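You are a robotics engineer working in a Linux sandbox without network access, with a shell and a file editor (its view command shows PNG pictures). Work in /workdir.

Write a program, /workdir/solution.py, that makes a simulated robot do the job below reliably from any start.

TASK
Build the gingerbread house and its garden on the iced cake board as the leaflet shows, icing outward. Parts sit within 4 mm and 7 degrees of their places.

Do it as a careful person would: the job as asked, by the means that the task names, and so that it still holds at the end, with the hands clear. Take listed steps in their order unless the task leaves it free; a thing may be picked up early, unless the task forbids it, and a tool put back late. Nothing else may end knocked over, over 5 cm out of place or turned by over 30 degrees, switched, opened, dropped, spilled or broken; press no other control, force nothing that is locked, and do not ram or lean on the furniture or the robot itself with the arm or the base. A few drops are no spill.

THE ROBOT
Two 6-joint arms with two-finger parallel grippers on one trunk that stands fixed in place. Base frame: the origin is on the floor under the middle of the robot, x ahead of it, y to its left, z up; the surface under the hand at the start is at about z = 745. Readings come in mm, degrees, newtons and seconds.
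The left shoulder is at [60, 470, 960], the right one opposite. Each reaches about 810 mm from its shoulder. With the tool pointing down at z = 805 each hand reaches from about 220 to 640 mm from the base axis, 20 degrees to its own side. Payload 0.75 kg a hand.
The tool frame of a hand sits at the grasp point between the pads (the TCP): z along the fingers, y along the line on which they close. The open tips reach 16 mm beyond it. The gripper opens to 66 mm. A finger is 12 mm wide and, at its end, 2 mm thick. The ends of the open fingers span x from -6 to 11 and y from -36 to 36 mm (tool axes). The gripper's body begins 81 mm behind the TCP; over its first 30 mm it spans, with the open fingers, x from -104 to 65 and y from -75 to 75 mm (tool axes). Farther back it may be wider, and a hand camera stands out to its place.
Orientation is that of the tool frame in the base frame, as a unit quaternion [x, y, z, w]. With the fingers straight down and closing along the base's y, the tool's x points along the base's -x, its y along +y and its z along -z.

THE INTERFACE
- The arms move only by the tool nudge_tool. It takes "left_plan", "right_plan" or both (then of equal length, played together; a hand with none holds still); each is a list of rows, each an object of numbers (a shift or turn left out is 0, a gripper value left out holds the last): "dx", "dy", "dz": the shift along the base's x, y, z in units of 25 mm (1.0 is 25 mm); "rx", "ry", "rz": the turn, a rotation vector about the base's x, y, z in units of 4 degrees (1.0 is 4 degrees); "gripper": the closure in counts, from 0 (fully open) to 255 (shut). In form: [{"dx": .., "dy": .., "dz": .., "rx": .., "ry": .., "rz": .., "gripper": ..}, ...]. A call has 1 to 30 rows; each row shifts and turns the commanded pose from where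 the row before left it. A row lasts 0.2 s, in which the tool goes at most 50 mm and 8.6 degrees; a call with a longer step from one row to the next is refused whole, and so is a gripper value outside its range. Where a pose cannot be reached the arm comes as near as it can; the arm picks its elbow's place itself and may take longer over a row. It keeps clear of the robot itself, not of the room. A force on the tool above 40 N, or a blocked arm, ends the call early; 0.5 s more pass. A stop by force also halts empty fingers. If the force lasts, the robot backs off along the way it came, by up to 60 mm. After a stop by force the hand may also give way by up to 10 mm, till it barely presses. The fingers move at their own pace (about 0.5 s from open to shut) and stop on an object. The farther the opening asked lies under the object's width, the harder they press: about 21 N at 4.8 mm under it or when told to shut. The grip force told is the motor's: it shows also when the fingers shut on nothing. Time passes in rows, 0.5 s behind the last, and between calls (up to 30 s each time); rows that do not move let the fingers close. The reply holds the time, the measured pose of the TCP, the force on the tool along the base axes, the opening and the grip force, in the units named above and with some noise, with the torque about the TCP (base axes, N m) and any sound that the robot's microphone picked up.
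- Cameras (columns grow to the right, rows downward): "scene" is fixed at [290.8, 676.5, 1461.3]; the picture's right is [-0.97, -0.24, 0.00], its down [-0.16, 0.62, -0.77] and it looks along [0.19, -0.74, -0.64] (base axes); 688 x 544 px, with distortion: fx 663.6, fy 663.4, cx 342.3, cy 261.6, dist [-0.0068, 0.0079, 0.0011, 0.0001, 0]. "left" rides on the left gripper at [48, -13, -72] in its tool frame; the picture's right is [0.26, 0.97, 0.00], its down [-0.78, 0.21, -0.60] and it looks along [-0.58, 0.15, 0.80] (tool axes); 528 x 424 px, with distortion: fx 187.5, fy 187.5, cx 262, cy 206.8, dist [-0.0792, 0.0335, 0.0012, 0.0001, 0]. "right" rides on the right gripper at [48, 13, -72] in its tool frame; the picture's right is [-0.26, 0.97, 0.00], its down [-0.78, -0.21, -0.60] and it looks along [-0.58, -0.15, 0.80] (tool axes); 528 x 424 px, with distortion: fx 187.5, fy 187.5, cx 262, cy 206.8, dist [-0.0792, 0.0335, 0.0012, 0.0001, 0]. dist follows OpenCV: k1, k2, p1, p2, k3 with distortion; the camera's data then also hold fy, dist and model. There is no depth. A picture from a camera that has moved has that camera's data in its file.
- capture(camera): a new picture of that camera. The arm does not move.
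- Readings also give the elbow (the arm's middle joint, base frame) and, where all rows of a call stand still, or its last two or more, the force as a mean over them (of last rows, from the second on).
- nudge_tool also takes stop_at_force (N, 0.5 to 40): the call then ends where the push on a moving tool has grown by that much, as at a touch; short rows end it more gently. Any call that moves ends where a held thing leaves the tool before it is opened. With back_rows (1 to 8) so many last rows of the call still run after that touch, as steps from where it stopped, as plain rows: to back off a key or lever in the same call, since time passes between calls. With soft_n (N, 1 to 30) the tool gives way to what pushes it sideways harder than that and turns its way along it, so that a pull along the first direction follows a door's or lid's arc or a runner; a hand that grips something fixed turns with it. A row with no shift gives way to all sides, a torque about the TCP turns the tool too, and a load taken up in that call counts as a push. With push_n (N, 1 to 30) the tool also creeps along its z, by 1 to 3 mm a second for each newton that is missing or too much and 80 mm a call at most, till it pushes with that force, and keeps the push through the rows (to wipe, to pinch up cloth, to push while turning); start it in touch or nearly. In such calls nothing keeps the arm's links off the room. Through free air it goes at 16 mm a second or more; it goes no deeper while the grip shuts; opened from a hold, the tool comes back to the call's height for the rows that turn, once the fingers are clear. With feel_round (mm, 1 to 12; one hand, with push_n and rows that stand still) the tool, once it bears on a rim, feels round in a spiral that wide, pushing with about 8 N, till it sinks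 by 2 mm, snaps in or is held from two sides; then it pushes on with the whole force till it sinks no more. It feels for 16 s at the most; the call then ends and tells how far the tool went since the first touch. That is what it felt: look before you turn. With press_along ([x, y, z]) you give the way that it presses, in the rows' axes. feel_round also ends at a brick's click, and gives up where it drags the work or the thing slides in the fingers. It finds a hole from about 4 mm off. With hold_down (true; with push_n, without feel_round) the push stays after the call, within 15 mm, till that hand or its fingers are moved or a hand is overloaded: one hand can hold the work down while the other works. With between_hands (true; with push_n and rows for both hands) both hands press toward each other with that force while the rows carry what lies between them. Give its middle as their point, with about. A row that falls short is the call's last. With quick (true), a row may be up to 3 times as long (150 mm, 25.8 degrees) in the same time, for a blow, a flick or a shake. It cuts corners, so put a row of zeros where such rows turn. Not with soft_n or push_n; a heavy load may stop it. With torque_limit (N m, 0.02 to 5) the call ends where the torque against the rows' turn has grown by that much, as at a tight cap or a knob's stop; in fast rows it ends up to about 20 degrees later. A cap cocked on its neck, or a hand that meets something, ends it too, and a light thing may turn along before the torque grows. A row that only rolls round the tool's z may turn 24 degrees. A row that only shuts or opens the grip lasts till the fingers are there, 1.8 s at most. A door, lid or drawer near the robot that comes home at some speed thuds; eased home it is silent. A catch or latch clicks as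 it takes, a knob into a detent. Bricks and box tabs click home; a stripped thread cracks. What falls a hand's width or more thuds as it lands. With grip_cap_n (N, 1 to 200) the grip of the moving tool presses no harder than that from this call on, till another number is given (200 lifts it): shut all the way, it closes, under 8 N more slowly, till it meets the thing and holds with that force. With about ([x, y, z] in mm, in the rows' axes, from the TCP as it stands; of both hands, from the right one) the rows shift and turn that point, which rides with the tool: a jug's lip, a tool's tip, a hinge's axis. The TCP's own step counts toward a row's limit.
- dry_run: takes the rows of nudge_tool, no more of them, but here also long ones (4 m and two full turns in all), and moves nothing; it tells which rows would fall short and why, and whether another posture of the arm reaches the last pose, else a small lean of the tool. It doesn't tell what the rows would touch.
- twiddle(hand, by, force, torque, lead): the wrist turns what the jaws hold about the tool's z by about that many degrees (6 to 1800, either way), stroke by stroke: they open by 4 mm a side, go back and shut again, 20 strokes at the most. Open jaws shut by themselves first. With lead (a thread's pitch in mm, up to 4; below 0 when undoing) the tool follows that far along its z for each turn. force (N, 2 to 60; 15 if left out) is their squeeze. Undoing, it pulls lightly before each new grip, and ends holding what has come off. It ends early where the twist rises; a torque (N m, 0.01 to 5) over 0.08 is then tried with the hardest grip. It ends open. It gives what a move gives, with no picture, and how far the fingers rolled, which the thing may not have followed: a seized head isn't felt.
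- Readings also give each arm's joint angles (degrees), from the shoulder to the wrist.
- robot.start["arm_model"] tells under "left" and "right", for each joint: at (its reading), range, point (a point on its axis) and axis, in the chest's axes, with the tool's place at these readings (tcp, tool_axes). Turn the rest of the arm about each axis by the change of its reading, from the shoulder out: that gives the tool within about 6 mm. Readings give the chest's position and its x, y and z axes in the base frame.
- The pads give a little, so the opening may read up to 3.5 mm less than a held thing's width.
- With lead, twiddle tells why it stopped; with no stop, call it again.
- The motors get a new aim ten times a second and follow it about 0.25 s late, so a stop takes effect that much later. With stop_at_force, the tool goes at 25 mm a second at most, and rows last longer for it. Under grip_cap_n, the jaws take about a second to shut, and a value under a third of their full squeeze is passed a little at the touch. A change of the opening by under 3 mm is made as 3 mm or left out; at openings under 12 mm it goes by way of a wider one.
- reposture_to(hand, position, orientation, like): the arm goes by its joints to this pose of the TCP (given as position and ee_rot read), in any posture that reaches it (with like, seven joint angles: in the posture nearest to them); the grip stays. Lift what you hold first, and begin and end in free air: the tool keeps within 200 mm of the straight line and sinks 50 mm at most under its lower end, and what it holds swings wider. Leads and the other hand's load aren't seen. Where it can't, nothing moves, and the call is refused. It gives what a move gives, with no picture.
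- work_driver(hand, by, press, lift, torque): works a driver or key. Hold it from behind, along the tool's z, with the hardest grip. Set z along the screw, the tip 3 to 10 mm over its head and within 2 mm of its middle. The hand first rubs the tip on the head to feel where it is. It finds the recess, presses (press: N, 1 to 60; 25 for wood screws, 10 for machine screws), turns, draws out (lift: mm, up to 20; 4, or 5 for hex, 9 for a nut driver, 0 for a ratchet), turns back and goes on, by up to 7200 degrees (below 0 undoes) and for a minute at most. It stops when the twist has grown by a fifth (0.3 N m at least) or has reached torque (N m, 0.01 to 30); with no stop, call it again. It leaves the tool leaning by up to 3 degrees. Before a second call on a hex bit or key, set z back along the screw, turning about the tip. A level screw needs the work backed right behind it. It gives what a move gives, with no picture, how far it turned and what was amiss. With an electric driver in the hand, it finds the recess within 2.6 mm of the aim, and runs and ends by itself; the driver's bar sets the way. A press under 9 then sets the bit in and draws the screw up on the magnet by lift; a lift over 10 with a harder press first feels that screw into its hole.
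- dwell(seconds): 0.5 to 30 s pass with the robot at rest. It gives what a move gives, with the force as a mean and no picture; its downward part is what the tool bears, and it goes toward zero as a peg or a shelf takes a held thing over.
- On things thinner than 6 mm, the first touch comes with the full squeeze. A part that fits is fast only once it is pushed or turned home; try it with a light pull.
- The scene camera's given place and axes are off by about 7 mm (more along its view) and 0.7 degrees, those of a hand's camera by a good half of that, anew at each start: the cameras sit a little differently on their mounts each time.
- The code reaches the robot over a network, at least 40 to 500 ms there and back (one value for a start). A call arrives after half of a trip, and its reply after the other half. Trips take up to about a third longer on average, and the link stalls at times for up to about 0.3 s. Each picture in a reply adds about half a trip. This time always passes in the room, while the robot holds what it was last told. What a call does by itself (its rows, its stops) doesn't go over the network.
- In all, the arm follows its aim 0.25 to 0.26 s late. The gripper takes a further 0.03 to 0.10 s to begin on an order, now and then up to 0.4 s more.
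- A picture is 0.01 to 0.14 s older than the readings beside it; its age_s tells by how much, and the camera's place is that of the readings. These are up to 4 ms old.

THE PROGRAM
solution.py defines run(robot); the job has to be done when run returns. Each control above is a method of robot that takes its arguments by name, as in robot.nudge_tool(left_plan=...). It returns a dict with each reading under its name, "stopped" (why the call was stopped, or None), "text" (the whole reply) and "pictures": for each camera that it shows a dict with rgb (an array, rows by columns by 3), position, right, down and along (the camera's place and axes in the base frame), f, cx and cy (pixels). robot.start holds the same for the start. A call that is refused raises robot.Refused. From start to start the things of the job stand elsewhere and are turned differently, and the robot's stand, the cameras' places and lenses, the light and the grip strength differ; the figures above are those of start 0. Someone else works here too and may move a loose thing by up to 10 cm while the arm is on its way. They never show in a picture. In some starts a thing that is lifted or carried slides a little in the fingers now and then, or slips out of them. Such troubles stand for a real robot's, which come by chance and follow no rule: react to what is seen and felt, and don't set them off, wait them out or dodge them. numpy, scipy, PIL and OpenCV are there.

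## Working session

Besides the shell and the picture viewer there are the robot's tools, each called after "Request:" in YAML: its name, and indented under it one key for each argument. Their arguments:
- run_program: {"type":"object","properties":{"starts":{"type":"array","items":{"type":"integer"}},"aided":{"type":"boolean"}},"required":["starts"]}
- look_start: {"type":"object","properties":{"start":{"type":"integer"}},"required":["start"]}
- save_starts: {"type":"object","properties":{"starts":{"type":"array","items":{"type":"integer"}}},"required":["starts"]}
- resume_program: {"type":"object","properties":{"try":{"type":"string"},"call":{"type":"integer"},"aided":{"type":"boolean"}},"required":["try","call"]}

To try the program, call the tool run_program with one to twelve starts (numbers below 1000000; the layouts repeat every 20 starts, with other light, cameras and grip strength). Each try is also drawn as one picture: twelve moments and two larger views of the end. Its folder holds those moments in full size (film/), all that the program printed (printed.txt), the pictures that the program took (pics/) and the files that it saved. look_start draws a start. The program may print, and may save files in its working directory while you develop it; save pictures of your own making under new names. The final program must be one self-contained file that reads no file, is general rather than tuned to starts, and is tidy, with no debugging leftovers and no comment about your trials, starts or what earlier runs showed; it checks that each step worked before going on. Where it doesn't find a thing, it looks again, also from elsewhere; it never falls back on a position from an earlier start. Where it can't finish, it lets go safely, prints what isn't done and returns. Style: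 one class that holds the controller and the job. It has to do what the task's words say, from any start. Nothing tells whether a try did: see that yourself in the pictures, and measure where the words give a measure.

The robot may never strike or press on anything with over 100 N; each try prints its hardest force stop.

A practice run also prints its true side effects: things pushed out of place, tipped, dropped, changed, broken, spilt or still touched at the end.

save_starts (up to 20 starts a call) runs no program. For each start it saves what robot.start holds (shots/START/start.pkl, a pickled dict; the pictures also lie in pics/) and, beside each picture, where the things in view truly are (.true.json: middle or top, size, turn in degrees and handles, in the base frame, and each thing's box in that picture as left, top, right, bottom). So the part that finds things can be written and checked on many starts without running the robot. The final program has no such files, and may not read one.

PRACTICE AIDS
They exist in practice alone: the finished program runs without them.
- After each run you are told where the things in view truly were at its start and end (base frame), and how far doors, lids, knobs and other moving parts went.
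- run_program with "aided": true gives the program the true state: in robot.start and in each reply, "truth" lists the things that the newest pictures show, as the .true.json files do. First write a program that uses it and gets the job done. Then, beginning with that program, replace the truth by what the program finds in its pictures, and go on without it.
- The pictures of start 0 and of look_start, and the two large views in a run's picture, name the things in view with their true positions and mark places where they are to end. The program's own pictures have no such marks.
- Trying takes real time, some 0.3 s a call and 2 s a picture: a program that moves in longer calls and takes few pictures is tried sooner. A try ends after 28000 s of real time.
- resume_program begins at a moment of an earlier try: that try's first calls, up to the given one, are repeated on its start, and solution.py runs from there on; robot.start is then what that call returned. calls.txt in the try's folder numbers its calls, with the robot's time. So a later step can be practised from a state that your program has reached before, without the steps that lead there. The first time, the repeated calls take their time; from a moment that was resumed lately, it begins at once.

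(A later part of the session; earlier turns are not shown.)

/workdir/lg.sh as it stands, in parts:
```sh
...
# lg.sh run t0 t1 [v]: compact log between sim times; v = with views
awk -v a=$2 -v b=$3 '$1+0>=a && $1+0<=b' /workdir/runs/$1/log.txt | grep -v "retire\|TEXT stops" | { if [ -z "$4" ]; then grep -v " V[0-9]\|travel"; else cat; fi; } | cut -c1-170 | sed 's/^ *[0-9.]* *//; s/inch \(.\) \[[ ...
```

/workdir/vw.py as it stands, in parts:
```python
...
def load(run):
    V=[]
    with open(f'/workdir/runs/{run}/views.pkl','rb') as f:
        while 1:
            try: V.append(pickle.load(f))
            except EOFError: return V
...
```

Request:
run_program:
  starts: [80,81,82,83,84,85,86,87,88,89,90,91]
  aided: true

```text
start 80: the program ran to its end; ended at 2228 s after 1265 calls; force stops 0; side effects: none; picture: runs/021_start80/film.png
truly, at the start (base frame, mm): iced cake board middle [506.0, -51.0, 756.0], turned -4.0 degrees; gingerbread wall middle [429.0, 231.0, 782.0], turned -78.0 degrees; door gable middle [531.0, 252.0, 817.0], turned -78.0 degrees; gingerbread roof panel middle [632.0, 274.0, 803.0], turned -78.0 degrees; gingerbread wall middle [480.0, 242.0, 782.0], turned -78.0 degrees; window gable middle [582.0, 263.0, 817.0], turned -78.0 degrees; gingerbread roof panel middle [683.0, 285.0, 803.0], turned -78.0 degrees; green tree cookie middle [485.0, -318.0, 788.0], turned -80.0 degrees; white tree cookie middle [584.0, -300.0, 796.0], turned -80.0 degrees; green tree cookie middle [534.0, -309.0, 788.0], turned -80.0 degrees; white tree cookie middle [633.0, -292.0, 796.0], turned -80.0 degrees; peppermint stick middle [564.0, -395.0, 768.0], turned -90.0 degrees; lollipop middle [364.0, -512.0, 753.0],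 turned -170.0 degrees; lollipop middle [420.0, -574.0, 753.0], turned 172.0 degrees; red gumdrop middle [350.0, -268.0, 756.0], turned 36.0 degrees; yellow gumdrop middle [314.0, -418.0, 756.0], turned 123.0 degrees
truly, at the end (base frame, mm): iced cake board middle [405.0, -110.0, 756.0], turned -4.0 degrees; gingerbread wall middle [362.0, -74.0, 788.0], turned -94.0 degrees; door gable middle [404.0, -122.0, 823.0], turned -5.0 degrees; gingerbread roof panel middle [369.0, -76.0, 853.0], turned -95.0 degrees; gingerbread wall middle [454.0, -81.0, 788.0], turned 86.0 degrees; window gable middle [411.0, -34.0, 823.0], turned 175.0 degrees; gingerbread roof panel middle [446.0, -80.0, 853.0], turned 85.0 degrees; green tree cookie middle [519.0, -139.0, 794.0], turned 176.0 degrees; white tree cookie middle [519.0, -138.0, 802.0], turned -94.0 degrees; green tree cookie middle [290.0, -121.0, 794.0], turned -4.0 degrees; white tree cookie middle [290.0, -120.0, 802.0], turned -94.0 degrees; peppermint stick middle [408.0, -80.0, 893.0], turned 175.0 degrees; lollipop middle [362.0, -155.0, 780.0], turned 171.0 degrees; red gumdrop middle [330.0, -188.0, 770.0], turned -65.0 degrees; yellow gumdrop middle [399.0, -193.0, 770.0], turned 53.0 degrees; green gumdrop middle [470.0, -199.0, 770.0], turned -147.0 degrees
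The house and its garden are b | placed 16 setbacks 3 calls 1265 cpu 289

start 81: the program ran to its end; ended at 2127 s after 1528 calls; force stops 0; side effects: none; picture: runs/021_start81/film.png
truly, at the start (base frame, mm): iced cake board middle [452.0, 55.0, 756.0], turned -180.0 degrees; gingerbread wall middle [387.0, 367.0, 782.0], turned -90.0 degrees; door gable middle [491.0, 367.0, 817.0], turned -90.0 degrees; gingerbread roof panel middle [595.0, 368.0, 803.0], turned -90.0 degrees; gingerbread wall middle [439.0, 367.0, 782.0], turned -90.0 degrees; window gable middle [543.0, 368.0, 817.0], turned -90.0 degrees; gingerbread roof panel middle [647.0, 368.0, 803.0], turned -90.0 degrees; green tree cookie middle [393.0, -194.0, 788.0], turned -92.0 degrees; white tree cookie middle [493.0, -197.0, 796.0], turned -92.0 degrees; green tree cookie middle [443.0, -195.0, 788.0], turned -92.0 degrees; white tree cookie middle [543.0, -199.0, 796.0], turned -92.0 degrees; peppermint stick middle [508.0, -296.0, 768.0], turned -88.0 degrees; lollipop middle [295.0, -132.0, 753.0], turned 52.0 degrees; lollipop middle [636.0, -200.0, 753.0], turned 77.0 degrees; red gumdrop middle [619.0, -388.0, 756.0], turned 57.0 degrees; yellow gumdrop middle [302.0, -336.0, 756.0], turned 103.0 degrees
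truly, at the end (base frame, mm): iced cake board middle [383.0, 83.0, 756.0], turned -180.0 degrees; gingerbread wall middle [429.0, 50.0, 788.0], turned 90.0 degrees; door gable middle [384.0, 94.0, 823.0], turned -180.0 degrees; gingerbread roof panel middle [422.0, 50.0, 853.0], turned 90.0 degrees; gingerbread wall middle [337.0, 50.0, 788.0], turned -90.0 degrees; window gable middle [384.0, 6.0, 823.0], turned 0.0 degrees; gingerbread roof panel middle [345.0, 49.0, 853.0], turned -90.0 degrees; green tree cookie middle [498.0, 102.0, 794.0], turned 0.0 degrees; white tree cookie middle [499.0, 101.0, 802.0], turned -90.0 degrees; green tree cookie middle [268.0, 103.0, 794.0], turned -180.0 degrees; white tree cookie middle [269.0, 104.0, 802.0], turned -90.0 degrees; peppermint stick middle [384.0, 50.0, 893.0], turned 0.0 degrees; lollipop middle [424.0, 129.0, 780.0], turned 20.0 degrees; lollipop middle [343.0, 128.0, 780.0], turned 26.0 degrees; red gumdrop middle [453.0, 166.0, 770.0], turned -155.0 degrees; yellow gumdrop middle [383.0, 166.0, 770.0], turned -34.0 degrees
The house and its garden are b | placed 16 setbacks 3 calls 1528 cpu 347

start 82: the program ran to its end; ended at 1648 s after 1217 calls; force stops 0; side effects: none; picture: runs/021_start82/film.png
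truly, at the start (base frame, mm): iced cake board middle [513.0, -58.0, 756.0], turned -99.0 degrees; gingerbread wall middle [430.0, 278.0, 782.0], turned -97.0 degrees; door gable middle [533.0, 265.0, 817.0], turned -97.0 degrees; gingerbread roof panel middle [637.0, 252.0, 803.0], turned -97.0 degrees; gingerbread wall middle [482.0, 271.0, 782.0], turned -97.0 degrees; window gable middle [585.0, 258.0, 817.0], turned -97.0 degrees; gingerbread roof panel middle [688.0, 246.0, 803.0], turned -97.0 degrees; green tree cookie middle [361.0, -292.0, 788.0], turned -89.0 degrees; white tree cookie middle [461.0, -290.0, 796.0], turned -89.0 degrees; green tree cookie middle [411.0, -291.0, 788.0], turned -89.0 degrees; white tree cookie middle [511.0, -289.0, 796.0], turned -89.0 degrees; peppermint stick middle [540.0, -382.0, 768.0], turned -79.0 degrees; lollipop middle [317.0, -386.0, 753.0], turned 14.0 degrees; lollipop middle [642.0, -272.0, 753.0], turned -6.0 degrees; red gumdrop middle [313.0, -229.0, 756.0], turned -178.0 degrees; yellow gumdrop middle [582.0, -533.0, 756.0], turned 73.0 degrees
truly, at the end (base frame, mm): iced cake board middle [513.0, -57.0, 756.0], turned -99.0 degrees; gingerbread wall middle [552.0, -16.0, 788.0], turned 171.0 degrees; door gable middle [501.0, -54.0, 823.0], turned -99.0 degrees; gingerbread roof panel middle [550.0, -23.0, 853.0], turned 171.0 degrees; gingerbread wall middle [538.0, -107.0, 788.0], turned -9.0 degrees; window gable middle [588.0, -68.0, 823.0], turned 82.0 degrees; gingerbread roof panel middle [539.0, -99.0, 852.0], turned -9.0 degrees; green tree cookie middle [512.0, 60.0, 794.0], turned 81.0 degrees; white tree cookie middle [512.0, 59.0, 802.0], turned 173.0 degrees; green tree cookie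 middle [475.0, -167.0, 794.0], turned -99.0 degrees; white tree cookie middle [475.0, -168.0, 802.0], turned -8.0 degrees; peppermint stick middle [545.0, -61.0, 893.0], turned -99.0 degrees; lollipop middle [475.0, -10.0, 780.0], turned 117.0 degrees; lollipop middle [460.0, -89.0, 780.0], turned 82.0 degrees; red gumdrop middle [442.0, 26.0, 770.0], turned -50.0 degrees; yellow gumdrop middle [431.0, -43.0, 770.0], turned -2.0 degrees
The house and its garden are b | placed 16 setbacks 1 calls 1217 cpu 268

start 83: the program ran to its end; ended at 1856 s after 1191 calls; force stops 0; side effects: none; picture: runs/021_start83/film.png
truly, at the start (base frame, mm): iced cake board middle [488.0, -112.0, 756.0], turned -90.0 degrees; gingerbread wall middle [303.0, 237.0, 782.0], turned -98.0 degrees; door gable middle [405.0, 222.0, 817.0], turned -98.0 degrees; gingerbread roof panel middle [508.0, 207.0, 803.0], turned -98.0 degrees; gingerbread wall middle [354.0, 230.0, 782.0], turned -98.0 degrees; window gable middle [457.0, 215.0, 817.0], turned -98.0 degrees; gingerbread roof panel middle [560.0, 200.0, 803.0], turned -98.0 degrees; green tree cookie middle [397.0, -371.0, 788.0], turned -84.0 degrees; white tree cookie middle [497.0, -361.0, 796.0], turned -84.0 degrees; green tree cookie middle [447.0, -366.0, 788.0], turned -84.0 degrees; white tree cookie middle [546.0, -356.0, 796.0], turned -84.0 degrees; peppermint stick middle [514.0, -445.0, 768.0], turned -90.0 degrees; lollipop middle [692.0, -272.0, 753.0], turned 169.0 degrees; lollipop middle [393.0, -575.0, 753.0], turned 11.0 degrees; red gumdrop middle [308.0, -324.0, 756.0], turned -87.0 degrees; yellow gumdrop middle [298.0, -439.0, 756.0], turned -49.0 degrees
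truly, at the end (base frame, mm): iced cake board middle [489.0, -112.0, 756.0], turned -90.0 degrees; gingerbread wall middle [521.0, -66.0, 788.0], turned -180.0 degrees; door gable middle [477.0, -113.0, 823.0], turned -90.0 degrees; gingerbread roof panel middle [520.0, -74.0, 853.0], turned -180.0 degrees; gingerbread wall middle [521.0, -159.0, 788.0], turned 0.0 degrees; window gable middle [566.0, -113.0, 823.0], turned 90.0 degrees; gingerbread roof panel middle [521.0, -151.0, 852.0], turned 0.0 degrees; green tree cookie middle [469.0, 4.0, 794.0], turned 91.0 degrees; white tree cookie middle [469.0, -227.0, 802.0], turned 0.0 degrees; green tree cookie middle [469.0, -227.0, 794.0], turned 90.0 degrees; white tree cookie middle [470.0, 4.0, 802.0], turned -179.0 degrees; peppermint stick middle [521.0, -113.0, 893.0], turned -90.0 degrees; lollipop middle [443.0, -152.0, 780.0], turned 70.0 degrees; lollipop middle [441.0, -72.0, 780.0], turned 89.0 degrees; red gumdrop middle [406.0, -42.0, 770.0], turned -137.0 degrees; yellow gumdrop middle [405.0, -111.0, 770.0], turned 108.0 degrees
The house and its garden are b | placed 16 setbacks 2 calls 1191 cpu 273

start 84: the program ran to its end; ended at 1664 s after 1229 calls; force stops 0; side effects: none; picture: runs/021_start84/film.png
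truly, at the start (base frame, mm): iced cake board middle [448.0, 34.0, 756.0], turned 86.0 degrees; gingerbread wall middle [317.0, 299.0, 782.0], turned -94.0 degrees; door gable middle [420.0, 292.0, 817.0], turned -94.0 degrees; gingerbread roof panel middle [524.0, 285.0, 803.0], turned -94.0 degrees; gingerbread wall middle [368.0, 296.0, 782.0], turned -94.0 degrees; window gable middle [472.0, 289.0, 817.0], turned -94.0 degrees; gingerbread roof panel middle [576.0, 282.0, 803.0], turned -94.0 degrees; green tree cookie middle [455.0, -252.0, 788.0], turned -84.0 degrees; white tree cookie middle [554.0, -242.0, 796.0], turned -84.0 degrees; green tree cookie middle [504.0, -247.0, 788.0], turned -84.0 degrees; white tree cookie middle [604.0, -237.0, 796.0], turned -84.0 degrees; peppermint stick middle [612.0, -370.0, 768.0], turned -105.0 degrees; lollipop middle [317.0, -506.0, 753.0], turned -118.0 degrees; lollipop middle [338.0, -298.0, 753.0], turned 114.0 degrees; red gumdrop middle [275.0, -362.0, 756.0], turned 147.0 degrees; yellow gumdrop middle [448.0, -167.0, 756.0], turned -85.0 degrees
truly, at the end (base frame, mm): iced cake board middle [346.0, 66.0, 756.0], turned 87.0 degrees; gingerbread wall middle [317.0, 114.0, 788.0], turned 177.0 degrees; door gable middle [359.0, 65.0, 823.0], turned 87.0 degrees; gingerbread roof panel middle [313.0, 29.0, 853.0], turned -3.0 degrees; gingerbread wall middle [313.0, 22.0, 788.0], turned -3.0 degrees; window gable middle [271.0, 71.0, 823.0], turned -93.0 degrees; gingerbread roof panel middle [317.0, 107.0, 853.0], turned 177.0 degrees; green tree cookie middle [372.0, 179.0, 794.0], turned 87.0 degrees; white tree cookie middle [372.0, 179.0, 802.0], turned 176.0 degrees; green tree cookie middle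 [361.0, -49.0, 794.0], turned 88.0 degrees; white tree cookie middle [361.0, -49.0, 802.0], turned 178.0 degrees; peppermint stick middle [314.0, 68.0, 893.0], turned -93.0 degrees; lollipop middle [394.0, 25.0, 780.0], turned -33.0 degrees; lollipop middle [398.0, 104.0, 780.0], turned -44.0 degrees; red gumdrop middle [426.0, -8.0, 770.0], turned 8.0 degrees; yellow gumdrop middle [431.0, 61.0, 770.0], turned -85.0 degrees
The house and its garden are b | placed 16 setbacks 2 calls 1228 cpu 319

start 85: the program ran to its end; ended at 2087 s after 1464 calls; force stops 0; side effects: none; picture: runs/021_start85/film.png
truly, at the start (base frame, mm): iced cake board middle [452.0, 86.0, 756.0], turned -167.0 degrees; gingerbread wall middle [338.0, 312.0, 782.0], turned -84.0 degrees; door gable middle [442.0, 322.0, 817.0], turned -84.0 degrees; gingerbread roof panel middle [545.0, 332.0, 803.0], turned -84.0 degrees; gingerbread wall middle [390.0, 317.0, 782.0], turned -84.0 degrees; window gable middle [493.0, 327.0, 817.0], turned -84.0 degrees; gingerbread roof panel middle [597.0, 337.0, 803.0], turned -84.0 degrees; green tree cookie middle [448.0, -212.0, 788.0], turned -68.0 degrees; white tree cookie middle [541.0, -175.0, 796.0], turned -68.0 degrees; green tree cookie middle [495.0, -194.0, 788.0], turned -68.0 degrees; white tree cookie middle [588.0, -157.0, 796.0], turned -68.0 degrees; peppermint stick middle [457.0, -315.0, 768.0], turned -85.0 degrees; lollipop middle [724.0, -302.0, 753.0], turned -52.0 degrees; lollipop middle [300.0, -113.0, 753.0], turned 41.0 degrees; red gumdrop middle [518.0, -486.0, 756.0], turned 142.0 degrees; yellow gumdrop middle [426.0, -238.0, 756.0], turned 127.0 degrees
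truly, at the end (base frame, mm): iced cake board middle [437.0, 87.0, 756.0], turned -155.0 degrees; gingerbread wall middle [492.0, 76.0, 788.0], turned 115.0 degrees; door gable middle [432.0, 97.0, 823.0], turned -155.0 degrees; gingerbread roof panel middle [486.0, 73.0, 853.0], turned 114.0 degrees; gingerbread wall middle [409.0, 38.0, 788.0], turned -65.0 degrees; window gable middle [469.0, 17.0, 823.0], turned 25.0 degrees; gingerbread roof panel middle [416.0, 40.0, 853.0], turned -66.0 degrees; green tree cookie middle [534.0, 152.0, 794.0], turned 25.0 degrees; white tree cookie middle [534.0, 152.0, 802.0], turned -64.0 degrees; green tree cookie middle [325.0, 55.0, 794.0], turned -155.0 degrees; white tree cookie middle [326.0, 54.0, 802.0], turned -64.0 degrees; peppermint stick middle [451.0, 57.0, 893.0], turned 24.0 degrees; lollipop middle [378.0, 112.0, 780.0], turned -15.0 degrees; lollipop middle [455.0, 147.0, 780.0], turned 18.0 degrees; red gumdrop middle [465.0, 192.0, 770.0], turned 118.0 degrees; yellow gumdrop middle [402.0, 163.0, 770.0], turned -30.0 degrees
The house and its garden are b | placed 16 setbacks 4 calls 1464 cpu 354

start 86: the program ran to its end; ended at 1739 s after 1125 calls; force stops 0; side effects: none; picture: runs/021_start86/film.png
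truly, at the start (base frame, mm): iced cake board middle [434.0, -19.0, 756.0], turned 8.0 degrees; gingerbread wall middle [302.0, 208.0, 782.0], turned -71.0 degrees; door gable middle [400.0, 242.0, 817.0], turned -71.0 degrees; gingerbread roof panel middle [499.0, 276.0, 803.0], turned -71.0 degrees; gingerbread wall middle [351.0, 225.0, 782.0], turned -71.0 degrees; window gable middle [450.0, 259.0, 817.0], turned -71.0 degrees; gingerbread roof panel middle [548.0, 292.0, 803.0], turned -71.0 degrees; green tree cookie middle [420.0, -263.0, 788.0], turned -94.0 degrees; white tree cookie middle [520.0, -270.0, 796.0], turned -94.0 degrees; green tree cookie middle [470.0, -266.0, 788.0], turned -94.0 degrees; white tree cookie middle [570.0, -273.0, 796.0], turned -94.0 degrees; peppermint stick middle [512.0, -351.0, 768.0], turned -86.0 degrees; lollipop middle [715.0, -187.0, 753.0], turned -1.0 degrees; lollipop middle [324.0, -257.0, 753.0], turned -23.0 degrees; red gumdrop middle [316.0, -478.0, 756.0], turned -154.0 degrees; yellow gumdrop middle [327.0, -189.0, 756.0], turned 21.0 degrees
truly, at the end (base frame, mm): iced cake board middle [373.0, -78.0, 756.0], turned 8.0 degrees; gingerbread wall middle [323.0, -53.0, 788.0], turned -82.0 degrees; door gable middle [374.0, -90.0, 823.0], turned 8.0 degrees; gingerbread roof panel middle [330.0, -51.0, 853.0], turned -83.0 degrees; gingerbread wall middle [414.0, -41.0, 788.0], turned 98.0 degrees; window gable middle [363.0, -4.0, 823.0], turned -172.0 degrees; gingerbread roof panel middle [407.0, -41.0, 853.0], turned 97.0 degrees; green tree cookie middle [490.0, -82.0, 794.0], turned -172.0 degrees; white tree cookie middle [262.0, -113.0, 802.0], turned 97.0 degrees; green tree cookie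 middle [261.0, -113.0, 794.0], turned 8.0 degrees; white tree cookie middle [490.0, -82.0, 802.0], turned -82.0 degrees; peppermint stick middle [369.0, -46.0, 893.0], turned 7.0 degrees; lollipop middle [338.0, -130.0, 780.0], turned -148.0 degrees; red gumdrop middle [315.0, -170.0, 770.0], turned 31.0 degrees; yellow gumdrop middle [385.0, -161.0, 770.0], turned -50.0 degrees; green gumdrop middle [454.0, -151.0, 770.0], turned 127.0 degrees
The house and its garden are b | placed 16 setbacks 0 calls 1125 cpu 231

start 87: the program ran to its end; ended at 1508 s after 1136 calls; force stops 0; side effects: none; picture: runs/021_start87/film.png
truly, at the start (base frame, mm): iced cake board middle [502.0, -19.0, 756.0], turned -30.0 degrees; gingerbread wall middle [343.0, 244.0, 782.0], turned -85.0 degrees; door gable middle [447.0, 253.0, 817.0], turned -85.0 degrees; gingerbread roof panel middle [551.0, 261.0, 803.0], turned -85.0 degrees; gingerbread wall middle [395.0, 248.0, 782.0], turned -85.0 degrees; window gable middle [499.0, 257.0, 817.0], turned -85.0 degrees; gingerbread roof panel middle [602.0, 266.0, 803.0], turned -85.0 degrees; green tree cookie middle [423.0, -314.0, 788.0], turned -64.0 degrees; white tree cookie middle [513.0, -270.0, 796.0], turned -64.0 degrees; green tree cookie middle [468.0, -292.0, 788.0], turned -64.0 degrees; white tree cookie middle [558.0, -248.0, 796.0], turned -64.0 degrees; peppermint stick middle [564.0, -395.0, 768.0], turned -90.0 degrees; lollipop middle [655.0, -250.0, 753.0], turned 115.0 degrees; lollipop middle [623.0, -562.0, 753.0], turned -164.0 degrees; red gumdrop middle [393.0, -513.0, 756.0], turned -54.0 degrees; yellow gumdrop middle [305.0, -351.0, 756.0], turned -56.0 degrees
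truly, at the end (base frame, mm): iced cake board middle [398.0, -19.0, 756.0], turned -30.0 degrees; gingerbread wall middle [375.0, 32.0, 788.0], turned -121.0 degrees; door gable middle [392.0, -29.0, 823.0], turned -30.0 degrees; gingerbread roof panel middle [382.0, 29.0, 853.0], turned -121.0 degrees; gingerbread wall middle [454.0, -14.0, 788.0], turned 59.0 degrees; window gable middle [437.0, 47.0, 823.0], turned 149.0 degrees; gingerbread roof panel middle [448.0, -10.0, 853.0], turned 59.0 degrees; green tree cookie middle [487.0, -94.0, 794.0], turned -30.0 degrees; white tree cookie middle [290.0, 22.0, 802.0], turned 60.0 degrees; green tree cookie middle [289.0, 21.0, 794.0], turned 150.0 degrees; white tree cookie middle [487.0, -93.0, 802.0], turned 61.0 degrees; peppermint stick middle [414.0, 9.0, 893.0], turned 149.0 degrees; lollipop middle [409.0, -81.0, 780.0], turned 159.0 degrees; lollipop middle [339.0, -39.0, 780.0], turned 162.0 degrees; red gumdrop middle [296.0, -57.0, 770.0], turned 7.0 degrees; green gumdrop middle [418.0, -126.0, 770.0], turned 85.0 degrees
The house and its garden are b | placed 16 setbacks 1 calls 1136 cpu 249

start 88: the program ran to its end; ended at 2443 s after 1593 calls; force stops 0; side effects: none; picture: runs/021_start88/film.png
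truly, at the start (base frame, mm): iced cake board middle [534.0, 25.0, 756.0], turned 91.0 degrees; gingerbread wall middle [403.0, 324.0, 782.0], turned -96.0 degrees; door gable middle [507.0, 314.0, 817.0], turned -96.0 degrees; gingerbread roof panel middle [610.0, 303.0, 803.0], turned -96.0 degrees; gingerbread wall middle [455.0, 319.0, 782.0], turned -96.0 degrees; window gable middle [558.0, 308.0, 817.0], turned -96.0 degrees; gingerbread roof panel middle [662.0, 298.0, 803.0], turned -96.0 degrees; green tree cookie middle [433.0, -200.0, 788.0], turned -93.0 degrees; white tree cookie middle [533.0, -205.0, 796.0], turned -93.0 degrees; green tree cookie middle [483.0, -203.0, 788.0], turned -93.0 degrees; white tree cookie middle [583.0, -207.0, 796.0], turned -93.0 degrees; peppermint stick middle [498.0, -298.0, 768.0], turned -89.0 degrees; lollipop middle [374.0, 0.0, 753.0], turned -37.0 degrees; lollipop middle [656.0, -179.0, 753.0], turned 5.0 degrees; red gumdrop middle [431.0, -431.0, 756.0], turned -17.0 degrees; yellow gumdrop middle [531.0, -428.0, 756.0], turned 124.0 degrees
truly, at the end (base frame, mm): iced cake board middle [386.0, 52.0, 756.0], turned 92.0 degrees; gingerbread wall middle [353.0, 96.0, 788.0], turned -177.0 degrees; door gable middle [398.0, 52.0, 823.0], turned 92.0 degrees; gingerbread roof panel middle [356.0, 11.0, 853.0], turned 3.0 degrees; gingerbread wall middle [356.0, 4.0, 788.0], turned 3.0 degrees; window gable middle [310.0, 48.0, 823.0], turned -88.0 degrees; gingerbread roof panel middle [354.0, 89.0, 853.0], turned -177.0 degrees; green tree cookie middle [402.0, 167.0, 794.0], turned -88.0 degrees; white tree cookie middle [402.0, 166.0, 802.0], turned -177.0 degrees; green tree cookie middle [410.0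, -62.0, 794.0], turned -88.0 degrees; white tree cookie middle [411.0, -62.0, 802.0], turned 2.0 degrees; peppermint stick middle [354.0, 50.0, 893.0], turned -87.0 degrees; lollipop middle [437.0, 13.0, 780.0], turned 35.0 degrees; red gumdrop middle [473.0, -15.0, 770.0], turned -90.0 degrees; yellow gumdrop middle [471.0, 54.0, 770.0], turned 72.0 degrees; green gumdrop middle [468.0, 124.0, 770.0], turned 126.0 degrees
The house and its garden are b | placed 16 setbacks 7 calls 1593 cpu 422

start 89: the program ran to its end; ended at 1443 s after 1110 calls; force stops 0; side effects: none; picture: runs/021_start89/film.png
truly, at the start (base frame, mm): iced cake board middle [431.0, -3.0, 756.0], turned 2.0 degrees; gingerbread wall middle [339.0, 282.0, 782.0], turned -95.0 degrees; door gable middle [443.0, 272.0, 817.0], turned -95.0 degrees; gingerbread roof panel middle [546.0, 262.0, 803.0], turned -95.0 degrees; gingerbread wall middle [391.0, 277.0, 782.0], turned -95.0 degrees; window gable middle [495.0, 267.0, 817.0], turned -95.0 degrees; gingerbread roof panel middle [598.0, 257.0, 803.0], turned -95.0 degrees; green tree cookie middle [447.0, -259.0, 788.0], turned -95.0 degrees; white tree cookie middle [547.0, -268.0, 796.0], turned -95.0 degrees; green tree cookie middle [497.0, -263.0, 788.0], turned -95.0 degrees; white tree cookie middle [597.0, -272.0, 796.0], turned -95.0 degrees; peppermint stick middle [486.0, -352.0, 768.0], turned -91.0 degrees; lollipop middle [551.0, -175.0, 753.0], turned -134.0 degrees; lollipop middle [337.0, -477.0, 753.0], turned -152.0 degrees; red gumdrop middle [409.0, -164.0, 756.0], turned 53.0 degrees; yellow gumdrop middle [300.0, -279.0, 756.0], turned -28.0 degrees
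truly, at the end (base frame, mm): iced cake board middle [366.0, -71.0, 756.0], turned 0.0 degrees; gingerbread wall middle [411.0, -38.0, 788.0], turned 91.0 degrees; door gable middle [366.0, -83.0, 823.0], turned 0.0 degrees; gingerbread roof panel middle [327.0, -40.0, 853.0], turned -90.0 degrees; gingerbread wall middle [319.0, -39.0, 788.0], turned -89.0 degrees; window gable middle [365.0, 5.0, 823.0], turned -179.0 degrees; gingerbread roof panel middle [404.0, -38.0, 852.0], turned 90.0 degrees; green tree cookie middle [481.0, -90.0, 794.0], turned 0.0 degrees; white tree cookie middle [481.0, -89.0, 802.0], turned -90.0 degrees; green tree cookie middle [250.0, -91.0, 794.0], turned 0.0 degrees; white tree cookie middle [251.0, -91.0, 802.0], turned -89.0 degrees; peppermint stick middle [365.0, -38.0, 893.0], turned -179.0 degrees; lollipop middle [326.0, -119.0, 780.0], turned -132.0 degrees; lollipop middle [407.0, -121.0, 780.0], turned 173.0 degrees; red gumdrop middle [296.0, -155.0, 770.0], turned -144.0 degrees; yellow gumdrop middle [366.0, -155.0, 773.0], turned 113.0 degrees
The house and its garden are b | placed 16 setbacks 0 calls 1110 cpu 259

start 90: the program ran to its end; ended at 2028 s after 1458 calls; force stops 0; side effects: none; picture: runs/021_start90/film.png
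truly, at the start (base frame, mm): iced cake board middle [482.0, 63.0, 756.0], turned -178.0 degrees; gingerbread wall middle [383.0, 333.0, 782.0], turned -97.0 degrees; door gable middle [486.0, 321.0, 817.0], turned -97.0 degrees; gingerbread roof panel middle [589.0, 308.0, 803.0], turned -97.0 degrees; gingerbread wall middle [434.0, 327.0, 782.0], turned -97.0 degrees; window gable middle [537.0, 315.0, 817.0], turned -97.0 degrees; gingerbread roof panel middle [641.0, 302.0, 803.0], turned -97.0 degrees; green tree cookie middle [311.0, -246.0, 788.0], turned -74.0 degrees; white tree cookie middle [408.0, -218.0, 796.0], turned -74.0 degrees; green tree cookie middle [360.0, -232.0, 788.0], turned -74.0 degrees; white tree cookie middle [456.0, -205.0, 796.0], turned -74.0 degrees; peppermint stick middle [546.0, -334.0, 768.0], turned -87.0 degrees; lollipop middle [516.0, -97.0, 753.0], turned 77.0 degrees; lollipop middle [632.0, -457.0, 753.0], turned -53.0 degrees; red gumdrop middle [341.0, -469.0, 756.0], turned 12.0 degrees; yellow gumdrop middle [599.0, -90.0, 756.0], turned -68.0 degrees
truly, at the end (base frame, mm): iced cake board middle [402.0, 94.0, 756.0], turned -177.0 degrees; gingerbread wall middle [449.0, 63.0, 788.0], turned 92.0 degrees; door gable middle [402.0, 105.0, 823.0], turned -178.0 degrees; gingerbread roof panel middle [442.0, 63.0, 853.0], turned 92.0 degrees; gingerbread wall middle [358.0, 60.0, 788.0], turned -88.0 degrees; window gable middle [405.0, 17.0, 823.0], turned 2.0 degrees; gingerbread roof panel middle [365.0, 59.0, 853.0], turned -88.0 degrees; green tree cookie middle [517.0, 118.0, 794.0], turned 3.0 degrees; white tree cookie middle [517.0, 117.0, 802.0], turned 94.0 degrees; green tree cookie middle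 [287.0, 109.0, 794.0], turned -177.0 degrees; white tree cookie middle [287.0, 110.0, 802.0], turned -88.0 degrees; peppermint stick middle [403.0, 61.0, 893.0], turned 2.0 degrees; lollipop middle [440.0, 141.0, 780.0], turned 104.0 degrees; lollipop middle [359.0, 142.0, 780.0], turned -59.0 degrees; red gumdrop middle [468.0, 181.0, 770.0], turned 92.0 degrees; yellow gumdrop middle [399.0, 177.0, 770.0], turned -130.0 degrees
The house and its garden are b | placed 16 setbacks 3 calls 1458 cpu 304

start 91: the program ran to its end; ended at 1912 s after 1471 calls; force stops 0; side effects: none; picture: runs/021_start91/film.png
truly, at the start (base frame, mm): iced cake board middle [503.0, 12.0, 756.0], turned -87.0 degrees; gingerbread wall middle [365.0, 257.0, 782.0], turned -64.0 degrees; door gable middle [459.0, 302.0, 817.0], turned -64.0 degrees; gingerbread roof panel middle [552.0, 348.0, 803.0], turned -64.0 degrees; gingerbread wall middle [412.0, 280.0, 782.0], turned -64.0 degrees; window gable middle [505.0, 325.0, 817.0], turned -64.0 degrees; gingerbread roof panel middle [599.0, 371.0, 803.0], turned -64.0 degrees; green tree cookie middle [492.0, -221.0, 788.0], turned -100.0 degrees; white tree cookie middle [591.0, -239.0, 796.0], turned -100.0 degrees; green tree cookie middle [541.0, -230.0, 788.0], turned -100.0 degrees; white tree cookie middle [640.0, -247.0, 796.0], turned -100.0 degrees; peppermint stick middle [543.0, -349.0, 768.0], turned -96.0 degrees; lollipop middle [684.0, -467.0, 753.0], turned 32.0 degrees; lollipop middle [664.0, -54.0, 753.0], turned -28.0 degrees; red gumdrop middle [315.0, -189.0, 756.0], turned 1.0 degrees; yellow gumdrop middle [350.0, -99.0, 756.0], turned 173.0 degrees
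truly, at the end (base frame, mm): iced cake board middle [504.0, 12.0, 756.0], turned -87.0 degrees; gingerbread wall middle [533.0, 60.0, 788.0], turned -177.0 degrees; door gable middle [492.0, 12.0, 823.0], turned -87.0 degrees; gingerbread roof panel middle [534.0, 52.0, 853.0], turned -177.0 degrees; gingerbread wall middle [538.0, -32.0, 788.0], turned 3.0 degrees; window gable middle [580.0, 16.0, 823.0], turned 93.0 degrees; gingerbread roof panel middle [539.0, -25.0, 853.0], turned 3.0 degrees; green tree cookie middle [478.0, 126.0, 794.0], turned -87.0 degrees; white tree cookie middle [479.0, 125.0, 802.0], turned 4.0 degrees; green tree cookie middle [491.0, -105.0, 794.0], turned 93.0 degrees; white tree cookie middle [491.0, -105.0, 802.0], turned -177.0 degrees; peppermint stick middle [535.0, 14.0, 893.0], turned -87.0 degrees; lollipop middle [459.0, -29.0, 780.0], turned 89.0 degrees; lollipop middle [455.0, 49.0, 780.0], turned 91.0 degrees; red gumdrop middle [416.0, 77.0, 770.0], turned -24.0 degrees; yellow gumdrop middle [420.0, 8.0, 770.0], turned 22.0 degrees
The house and its garden are b | placed 16 setbacks 1 calls 1464 cpu 312
```

```bash
cd /workdir; cat ev.py; python ev.py 021; for n in $(seq 80 91); do echo "$n: $(grep -h 'PRINT Setback\|stuck True' runs/021_start$n/log.txt | sed 's/ *PRINT Setback://' | tr '\n' ';')"; done; python at.py 021
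```

```text
"ev.py RUN: true end errors of the parts (aided runs)"
from vw import *
import re
NAMES={'wall':'wall','door gable':'door','window gable':'window','roof':'roof','stick':'stick','green tree':'green tree','white tree':'white tree','lollipop':'lollipop','red gumdrop':'red gum','yellow gumdrop':'yellow gum','green gumdrop':'green gum'}
def errors(truth):
    B=[x for x in truth if x['name']=='iced cake board'][-1]; yaw=B['yaw']; B=flat(*B['centre'][:2],yaw*DEG,758.7); out=[]
    for name,places in STEPS:
        f=KINDS[name].form; m=f.box.mean(0) if name not in('lollipop',) else np.array([0,0,-20.])
        for p in places:
            c=apply(B@p,m); t=[x for x in truth if NAMES[name] in x['name'] and np.linalg.norm(x['centre']-c)<25]
            out.append((name,B[:3,:3].T@(t[-1]['centre']-c),t[-1]) if t else (name,None,None))
    return out
if __name__=='__main__':
  for run in sorted(glob.glob(f'runs/{sys.argv[1]}_start*'),key=lambda s:int(re.search(r'start(\d+)',s)[1])):
    V=load(run[5:]); truth=sum([d['truth'] or [] for d in V[-3:]],[])
    print(run[9:],' '.join('%s:%s'%(n[:2]+n[-4],'-' if e is None else '%.1f'%np.linalg.norm(e)+(str(e.round()) if np.linalg.norm(e)>2.2 else '')) for n,e,t in errors(truth)))
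start80 waw:1.1 waw:1.0 doa:0.6 wia:0.8 ror:0.7 ror:0.8 stt:2.1 grt:1.5 grt:1.3 wht:2.2[1. 2. 0.] wht:0.7 loi:0.4 loi:2.7[0. 3. 0.] red:1.2 yed:0.8 grd:-
start81 waw:1.0 waw:1.0 doa:1.8 wia:1.2 ror:1.1 ror:2.1 stt:1.4 grt:1.0 grt:0.3 wht:2.3[-1.  2.  0.] wht:1.4 loi:2.3[-1.  2.  0.] loi:3.0[0. 3. 0.] red:1.0 yed:1.0 grd:-
start82 waw:0.7 waw:0.8 doa:1.1 wia:1.2 ror:1.1 ror:1.6 stt:1.1 grt:0.9 grt:0.6 wht:1.1 wht:0.7 loi:3.2[-0.  3.  0.] loi:0.7 red:1.3 yed:1.3 grd:-
start83 waw:0.3 waw:1.0 doa:1.2 wia:1.2 ror:1.1 ror:1.2 stt:1.0 grt:1.0 grt:0.3 wht:1.4 wht:0.3 loi:0.3 loi:2.0 red:1.0 yed:1.0 grd:-
start84 waw:1.4 waw:0.7 doa:0.7 wia:1.7 ror:1.0 ror:1.3 stt:0.4 grt:1.4 grt:0.9 wht:1.4 wht:0.9 loi:2.6[ 2. -2.  0.] loi:2.1 red:0.4 yed:1.3 grd:-
start85 waw:1.5 waw:0.7 doa:1.4 wia:0.8 ror:1.4 ror:1.8 stt:1.1 grt:2.1 grt:1.7 wht:2.1 wht:3.0[-0.  3.  0.] loi:2.1 loi:3.0[3. 0. 0.] red:0.7 yed:0.6 grd:-
start86 waw:0.4 waw:1.1 doa:0.9 wia:1.9 ror:0.8 ror:0.3 stt:0.6 grt:1.2 grt:0.5 wht:0.9 wht:0.5 loi:2.4[-2.  1.  0.] loi:2.0 red:1.0 yed:0.4 grd:-
start87 waw:0.9 waw:0.4 doa:0.9 wia:0.8 ror:1.7 ror:0.8 stt:0.4 grt:0.7 grt:0.7 wht:1.8 wht:1.1 loi:1.6 loi:0.6 red:0.7 yed:1.3 grd:-
start88 waw:1.0 waw:1.1 doa:0.7 wia:1.4 ror:1.5 ror:1.4 stt:0.9 grt:0.4 grt:0.7 wht:1.1 wht:1.7 loi:1.8 loi:0.7 red:0.6 yed:1.4 grd:1.0
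start89 waw:1.0 waw:1.4 doa:0.6 wia:1.2 ror:1.1 ror:1.6 stt:1.4 grt:1.0 grt:1.0 wht:0.3 wht:2.0 loi:0.3 loi:2.3[ 1. -2.  0.] red:0.2 yed:2.8[0. 0. 3.] grd:-
start90 waw:1.6 waw:0.5 doa:1.6 wia:1.2 ror:1.1 ror:1.1 stt:1.3 grt:2.3[-1.  2.  0.] grt:1.4 wht:3.2[-1.  3.  0.] wht:2.3[-1. -2.  0.] loi:3.1[-0.  3.  0.] loi:2.2[ 0. -2.  0.] red:0.8 yed:1.7 grd:-
start91 waw:0.7 waw:0.5 doa:0.9 wia:0.5 ror:0.2 ror:1.1 stt:1.1 grt:0.4 grt:1.5 wht:1.3 wht:1.5 loi:1.2 loi:1.7 red:0.7 yed:0.5 grd:-
80:  430.4 the door gable has slid in the fingers.; 727.0 the roof is not where it was.;1757.6 the lollipop has slid in the fingers.;
81: 1054.4 the stick has slid in the fingers.;1077.1 the stick has slid in the fingers.;1418.5 no place for the left camera.;
82:  297.9 the wall has slid in the fingers.;
83:  295.9 the wall has slid in the fingers.; 947.6 the roof has slid in the fingers.;
84:  716.3 no grasp brings the roof to its place.;1047.6 no place for the left camera.;
85:  660.1 the window gable has slid in the fingers.;1218.4 no place for the left camera.;1223.9 no place for the left camera.;1228.4 no place for the left camera.;
86: 
87:  531.4 no free way for the left arm.;
88:  915.5 the door gable has slid in the fingers.; 938.0 the door gable has slid in the fingers.;1057.9 the window gable has slid in the fingers.;1072.9 the window gable has slid in the fingers.;1337.5 no free way for the left arm.;1471.4 the stick is not where it was.;1886.9 the white tree is not where it was.;
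89: 
90: 1210.4 no place for the left camera.;1214.7 no place for the left camera.;1219.2 no place for the left camera.;
91: 1386.6 the white tree does not go in.;
wall 26 hist [(0, 1), (1, 24), (2, 1)]
     
gable 27 hist [(0, 2), (2, 24), (3, 1)]
     
roof 25 hist [(0, 1), (1, 21), (2, 2), (3, 1)]
     
stick 14 hist [(0, 2), (1, 10), (2, 2)]
     
green tree 32 hist [(0, 8), (1, 23), (2, 1)]
     
white tree 25 hist [(2, 22), (3, 2), (11, 1)]
     021/91@1256:r33×11!
lollipop 25 hist [(1, 11), (2, 9), (3, 1), (4, 3), (11, 1)]
     021/80@1597:r39×11! 021/80@1771:r62×4 021/84@1277:l46×4 021/86@1283:r59×4
gum 36 hist [(1, 35), (2, 1)]
     
0 30 0 0 []
30 50 7 3.2857142857142856 [1, 1, 1, 2, 3, 4, 11]
50 65 12 1.9166666666666667 [1, 1, 1, 1, 1, 2, 2, 2, 2, 2, 4, 4]
65 100 6 1.5 [1, 1, 1, 2, 2, 2]
```

```bash
cd /workdir && python - <<'EOF'
from vw import *
import re
V=load('021_start89')
for d in V[-3:]:
    print([ (t['name'],t['centre'],t.get('tilt'),t['size']) for t in d['truth'] if 'gum' in t['name']])
for run in sorted(glob.glob('runs/021_start*')):
    V=load(run[5:]); T={}
    for d in V[-3:]:
        for t in d['truth'] or []:
            if t.get('tilt') and 'roof' not in t['name']: T[t['name'][:9]+str(np.round(np.array(t['centre'][:2])/20))]=t['tilt']
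    print(run[9:],[(k[:9],v) for k,v in T.items()])
EOF
grep -n "put yellow" runs/021_start89/log.txt; awk '/put yellow/{p=1} /plan green gum/{p=0} p' runs/021_start89/log.txt | grep -v "retire\|travel" | cut -c1-130 | sed 's/^ *[0-9.]* *//'; awk '/ inspect/{p=1} p' runs/021_start89/log.txt | grep " V[0-9]" | cut -c1-420
```

```text
[('red gumdrop', [296.0, -155.0, 770.0], 0, [24.0, 24.0, 23.0]), ('yellow gumdrop', [366.0, -155.0, 773.0], 14, [24.0, 24.0, 23.0])]
[('red gumdrop', [296.0, -155.0, 770.0], 0, [24.0, 24.0, 23.0]), ('yellow gumdrop', [366.0, -155.0, 773.0], 14, [24.0, 24.0, 23.0])]
[('red gumdrop', [296.0, -155.0, 770.0], 0, [24.0, 24.0, 23.0]), ('yellow gumdrop', [366.0, -155.0, 773.0], 14, [24.0, 24.0, 23.0])]
start80 [('peppermin', 90), ('lollipop[', 6)]
start81 [('peppermin', 90), ('lollipop[', 4), ('lollipop[', 5)]
start82 [('peppermin', 90), ('lollipop[', 5)]
start83 [('peppermin', 90), ('lollipop[', 6)]
start84 [('peppermin', 90), ('lollipop[', 6), ('lollipop[', 4)]
start85 [('peppermin', 90), ('lollipop[', 6), ('lollipop[', 5)]
start86 [('peppermin', 90), ('lollipop[', 5), ('lollipop[', 4)]
start87 [('peppermin', 90), ('lollipop[', 3)]
start88 [('door gabl', 1), ('window ga', 1), ('peppermin', 90), ('lollipop[', 4)]
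start89 [('peppermin', 90), ('lollipop[', 5), ('yellow gu', 14)]
start90 [('peppermin', 90), ('lollipop[', 5), ('lollipop[', 5)]
start91 [('peppermin', 90), ('lollipop[', 5), ('lollipop[', 4)]
848:1303.2 #1025 put yellow gumdrop right
#1025 put yellow gumdrop right
V261 r board 222/231 0.4; wall 29/29 0.4; door gabl 93/119 0.3; roof 35/37 0.4; lollipop 30/53 0.4; lollipop 17/40! 0.3
V262 s board 71/74 0.1; roof 18/20 0.1; roof 4/14! 0.1
FOLLOW 5/7 moved 0.2 0.2deg
#1029 watch left [yellow gumdrop,board,wall] board  [?,?,?]
V263 l board 93/153 0.2; roof 47/48 0.9
V264 r board 228/239 0.2; wall 31/31 0.6; door gabl 101/118 1.4; roof 33/38 0.1; lollipop 35/53 0.4; lollipop 14/41! 0.2
V265 s board 73/77 0.2; roof 4/14! 0.2
FOLLOW 11/13 moved 0.2 0.1deg
SIGHT h 28.8 top 28.8 (-1.5 1.0) ang 0.3 doubt 0.8 ERR [ 0.5 -0.  -0. ]
glide r 19.8 n3 miss [-2.4 -1.3 -1. ] 1.1deg F [1. 2. 5.] gap 22.1
glide r 2.9 n2 miss [-0.2 -0.2 -0.2] 0.6deg F [11.  8. -6.] gap 22.1
inch h 4.6 (-1.2 -1.2)
inch h 2.6 (0.1 -0.0)
inch h 1.9 (0.4 0.0)
V266 l board 83/144 0.1; roof 50/50 0.8
V267 r board 248/273 0.4; wall 42/42 0.5; door gabl 63/106 1.6; lollipop 54/82 1.1; lollipop 8/38! 0.4
V268 s board 63/68 0.1; roof 5/18! 0.1
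FOLLOW 8/11 moved 0.9 0.2deg
SIGHT h 1.5 top 1.5 (0.0 -1.0) ang 0.4 doubt 0.8 ERR [ 0.  -0.9 -1.3]
gap r 31.0 -> 30.2 grip 0.1
glide r 32.0 n4 miss [1.7 0.  0.1] 1.2deg F [11.  8. -5.] gap 30.2
V269 l board 96/156 0.1; roof 50/51 0.6
V270 r board 247/249 0.5; wall 20/20 1.0; door gabl 103/120 1.2; roof 27/37 0.5; lollipop 29/48 0.3; lollipop 11/37! 0.5
V271 s board 65/71 0.1; roof 5/15! 0.1
FOLLOW 20/30 ->3 25/33 moved 2.0 0.8deg
SIGHT h 2.0 top 2.0 (-0.9 -2.6) ang 0.2 doubt 1.0 ERR [-0.9 -2.6 -0.8]
1414.5  V286 r board 196/253 2.2; door gabl 27/29 2.9; window ga 10/10 1.8; roof 27/28 1.5; green tre 43/48 1.7; green tre 12/15 2.5; white tre 52/60 2.2; white tre 19/22 2.8; stick 13/15 2.7; lollipop 26/28 2.1; lollipop 28/28 2.5; green gum 8/10 2.3
1423.0  V287 r board 128/178 0.4; door gabl 28/36 0.6; roof 33/46 0.3; roof 33/42 1.5; green tre 11/14 0.5; white tre 16/17 0.9; stick 50/59 2.2; lollipop 16/19 0.4; lollipop 14/14 2.4; red gumdr 7/10 1.2
1430.2  V288 l board 147/161 1.1; wall 12/12 1.3; window ga 50/50 1.9; roof 37/69 1.4; green tre 35/37 1.4; white tre 43/45 1.5; stick 65/72 1.0
```

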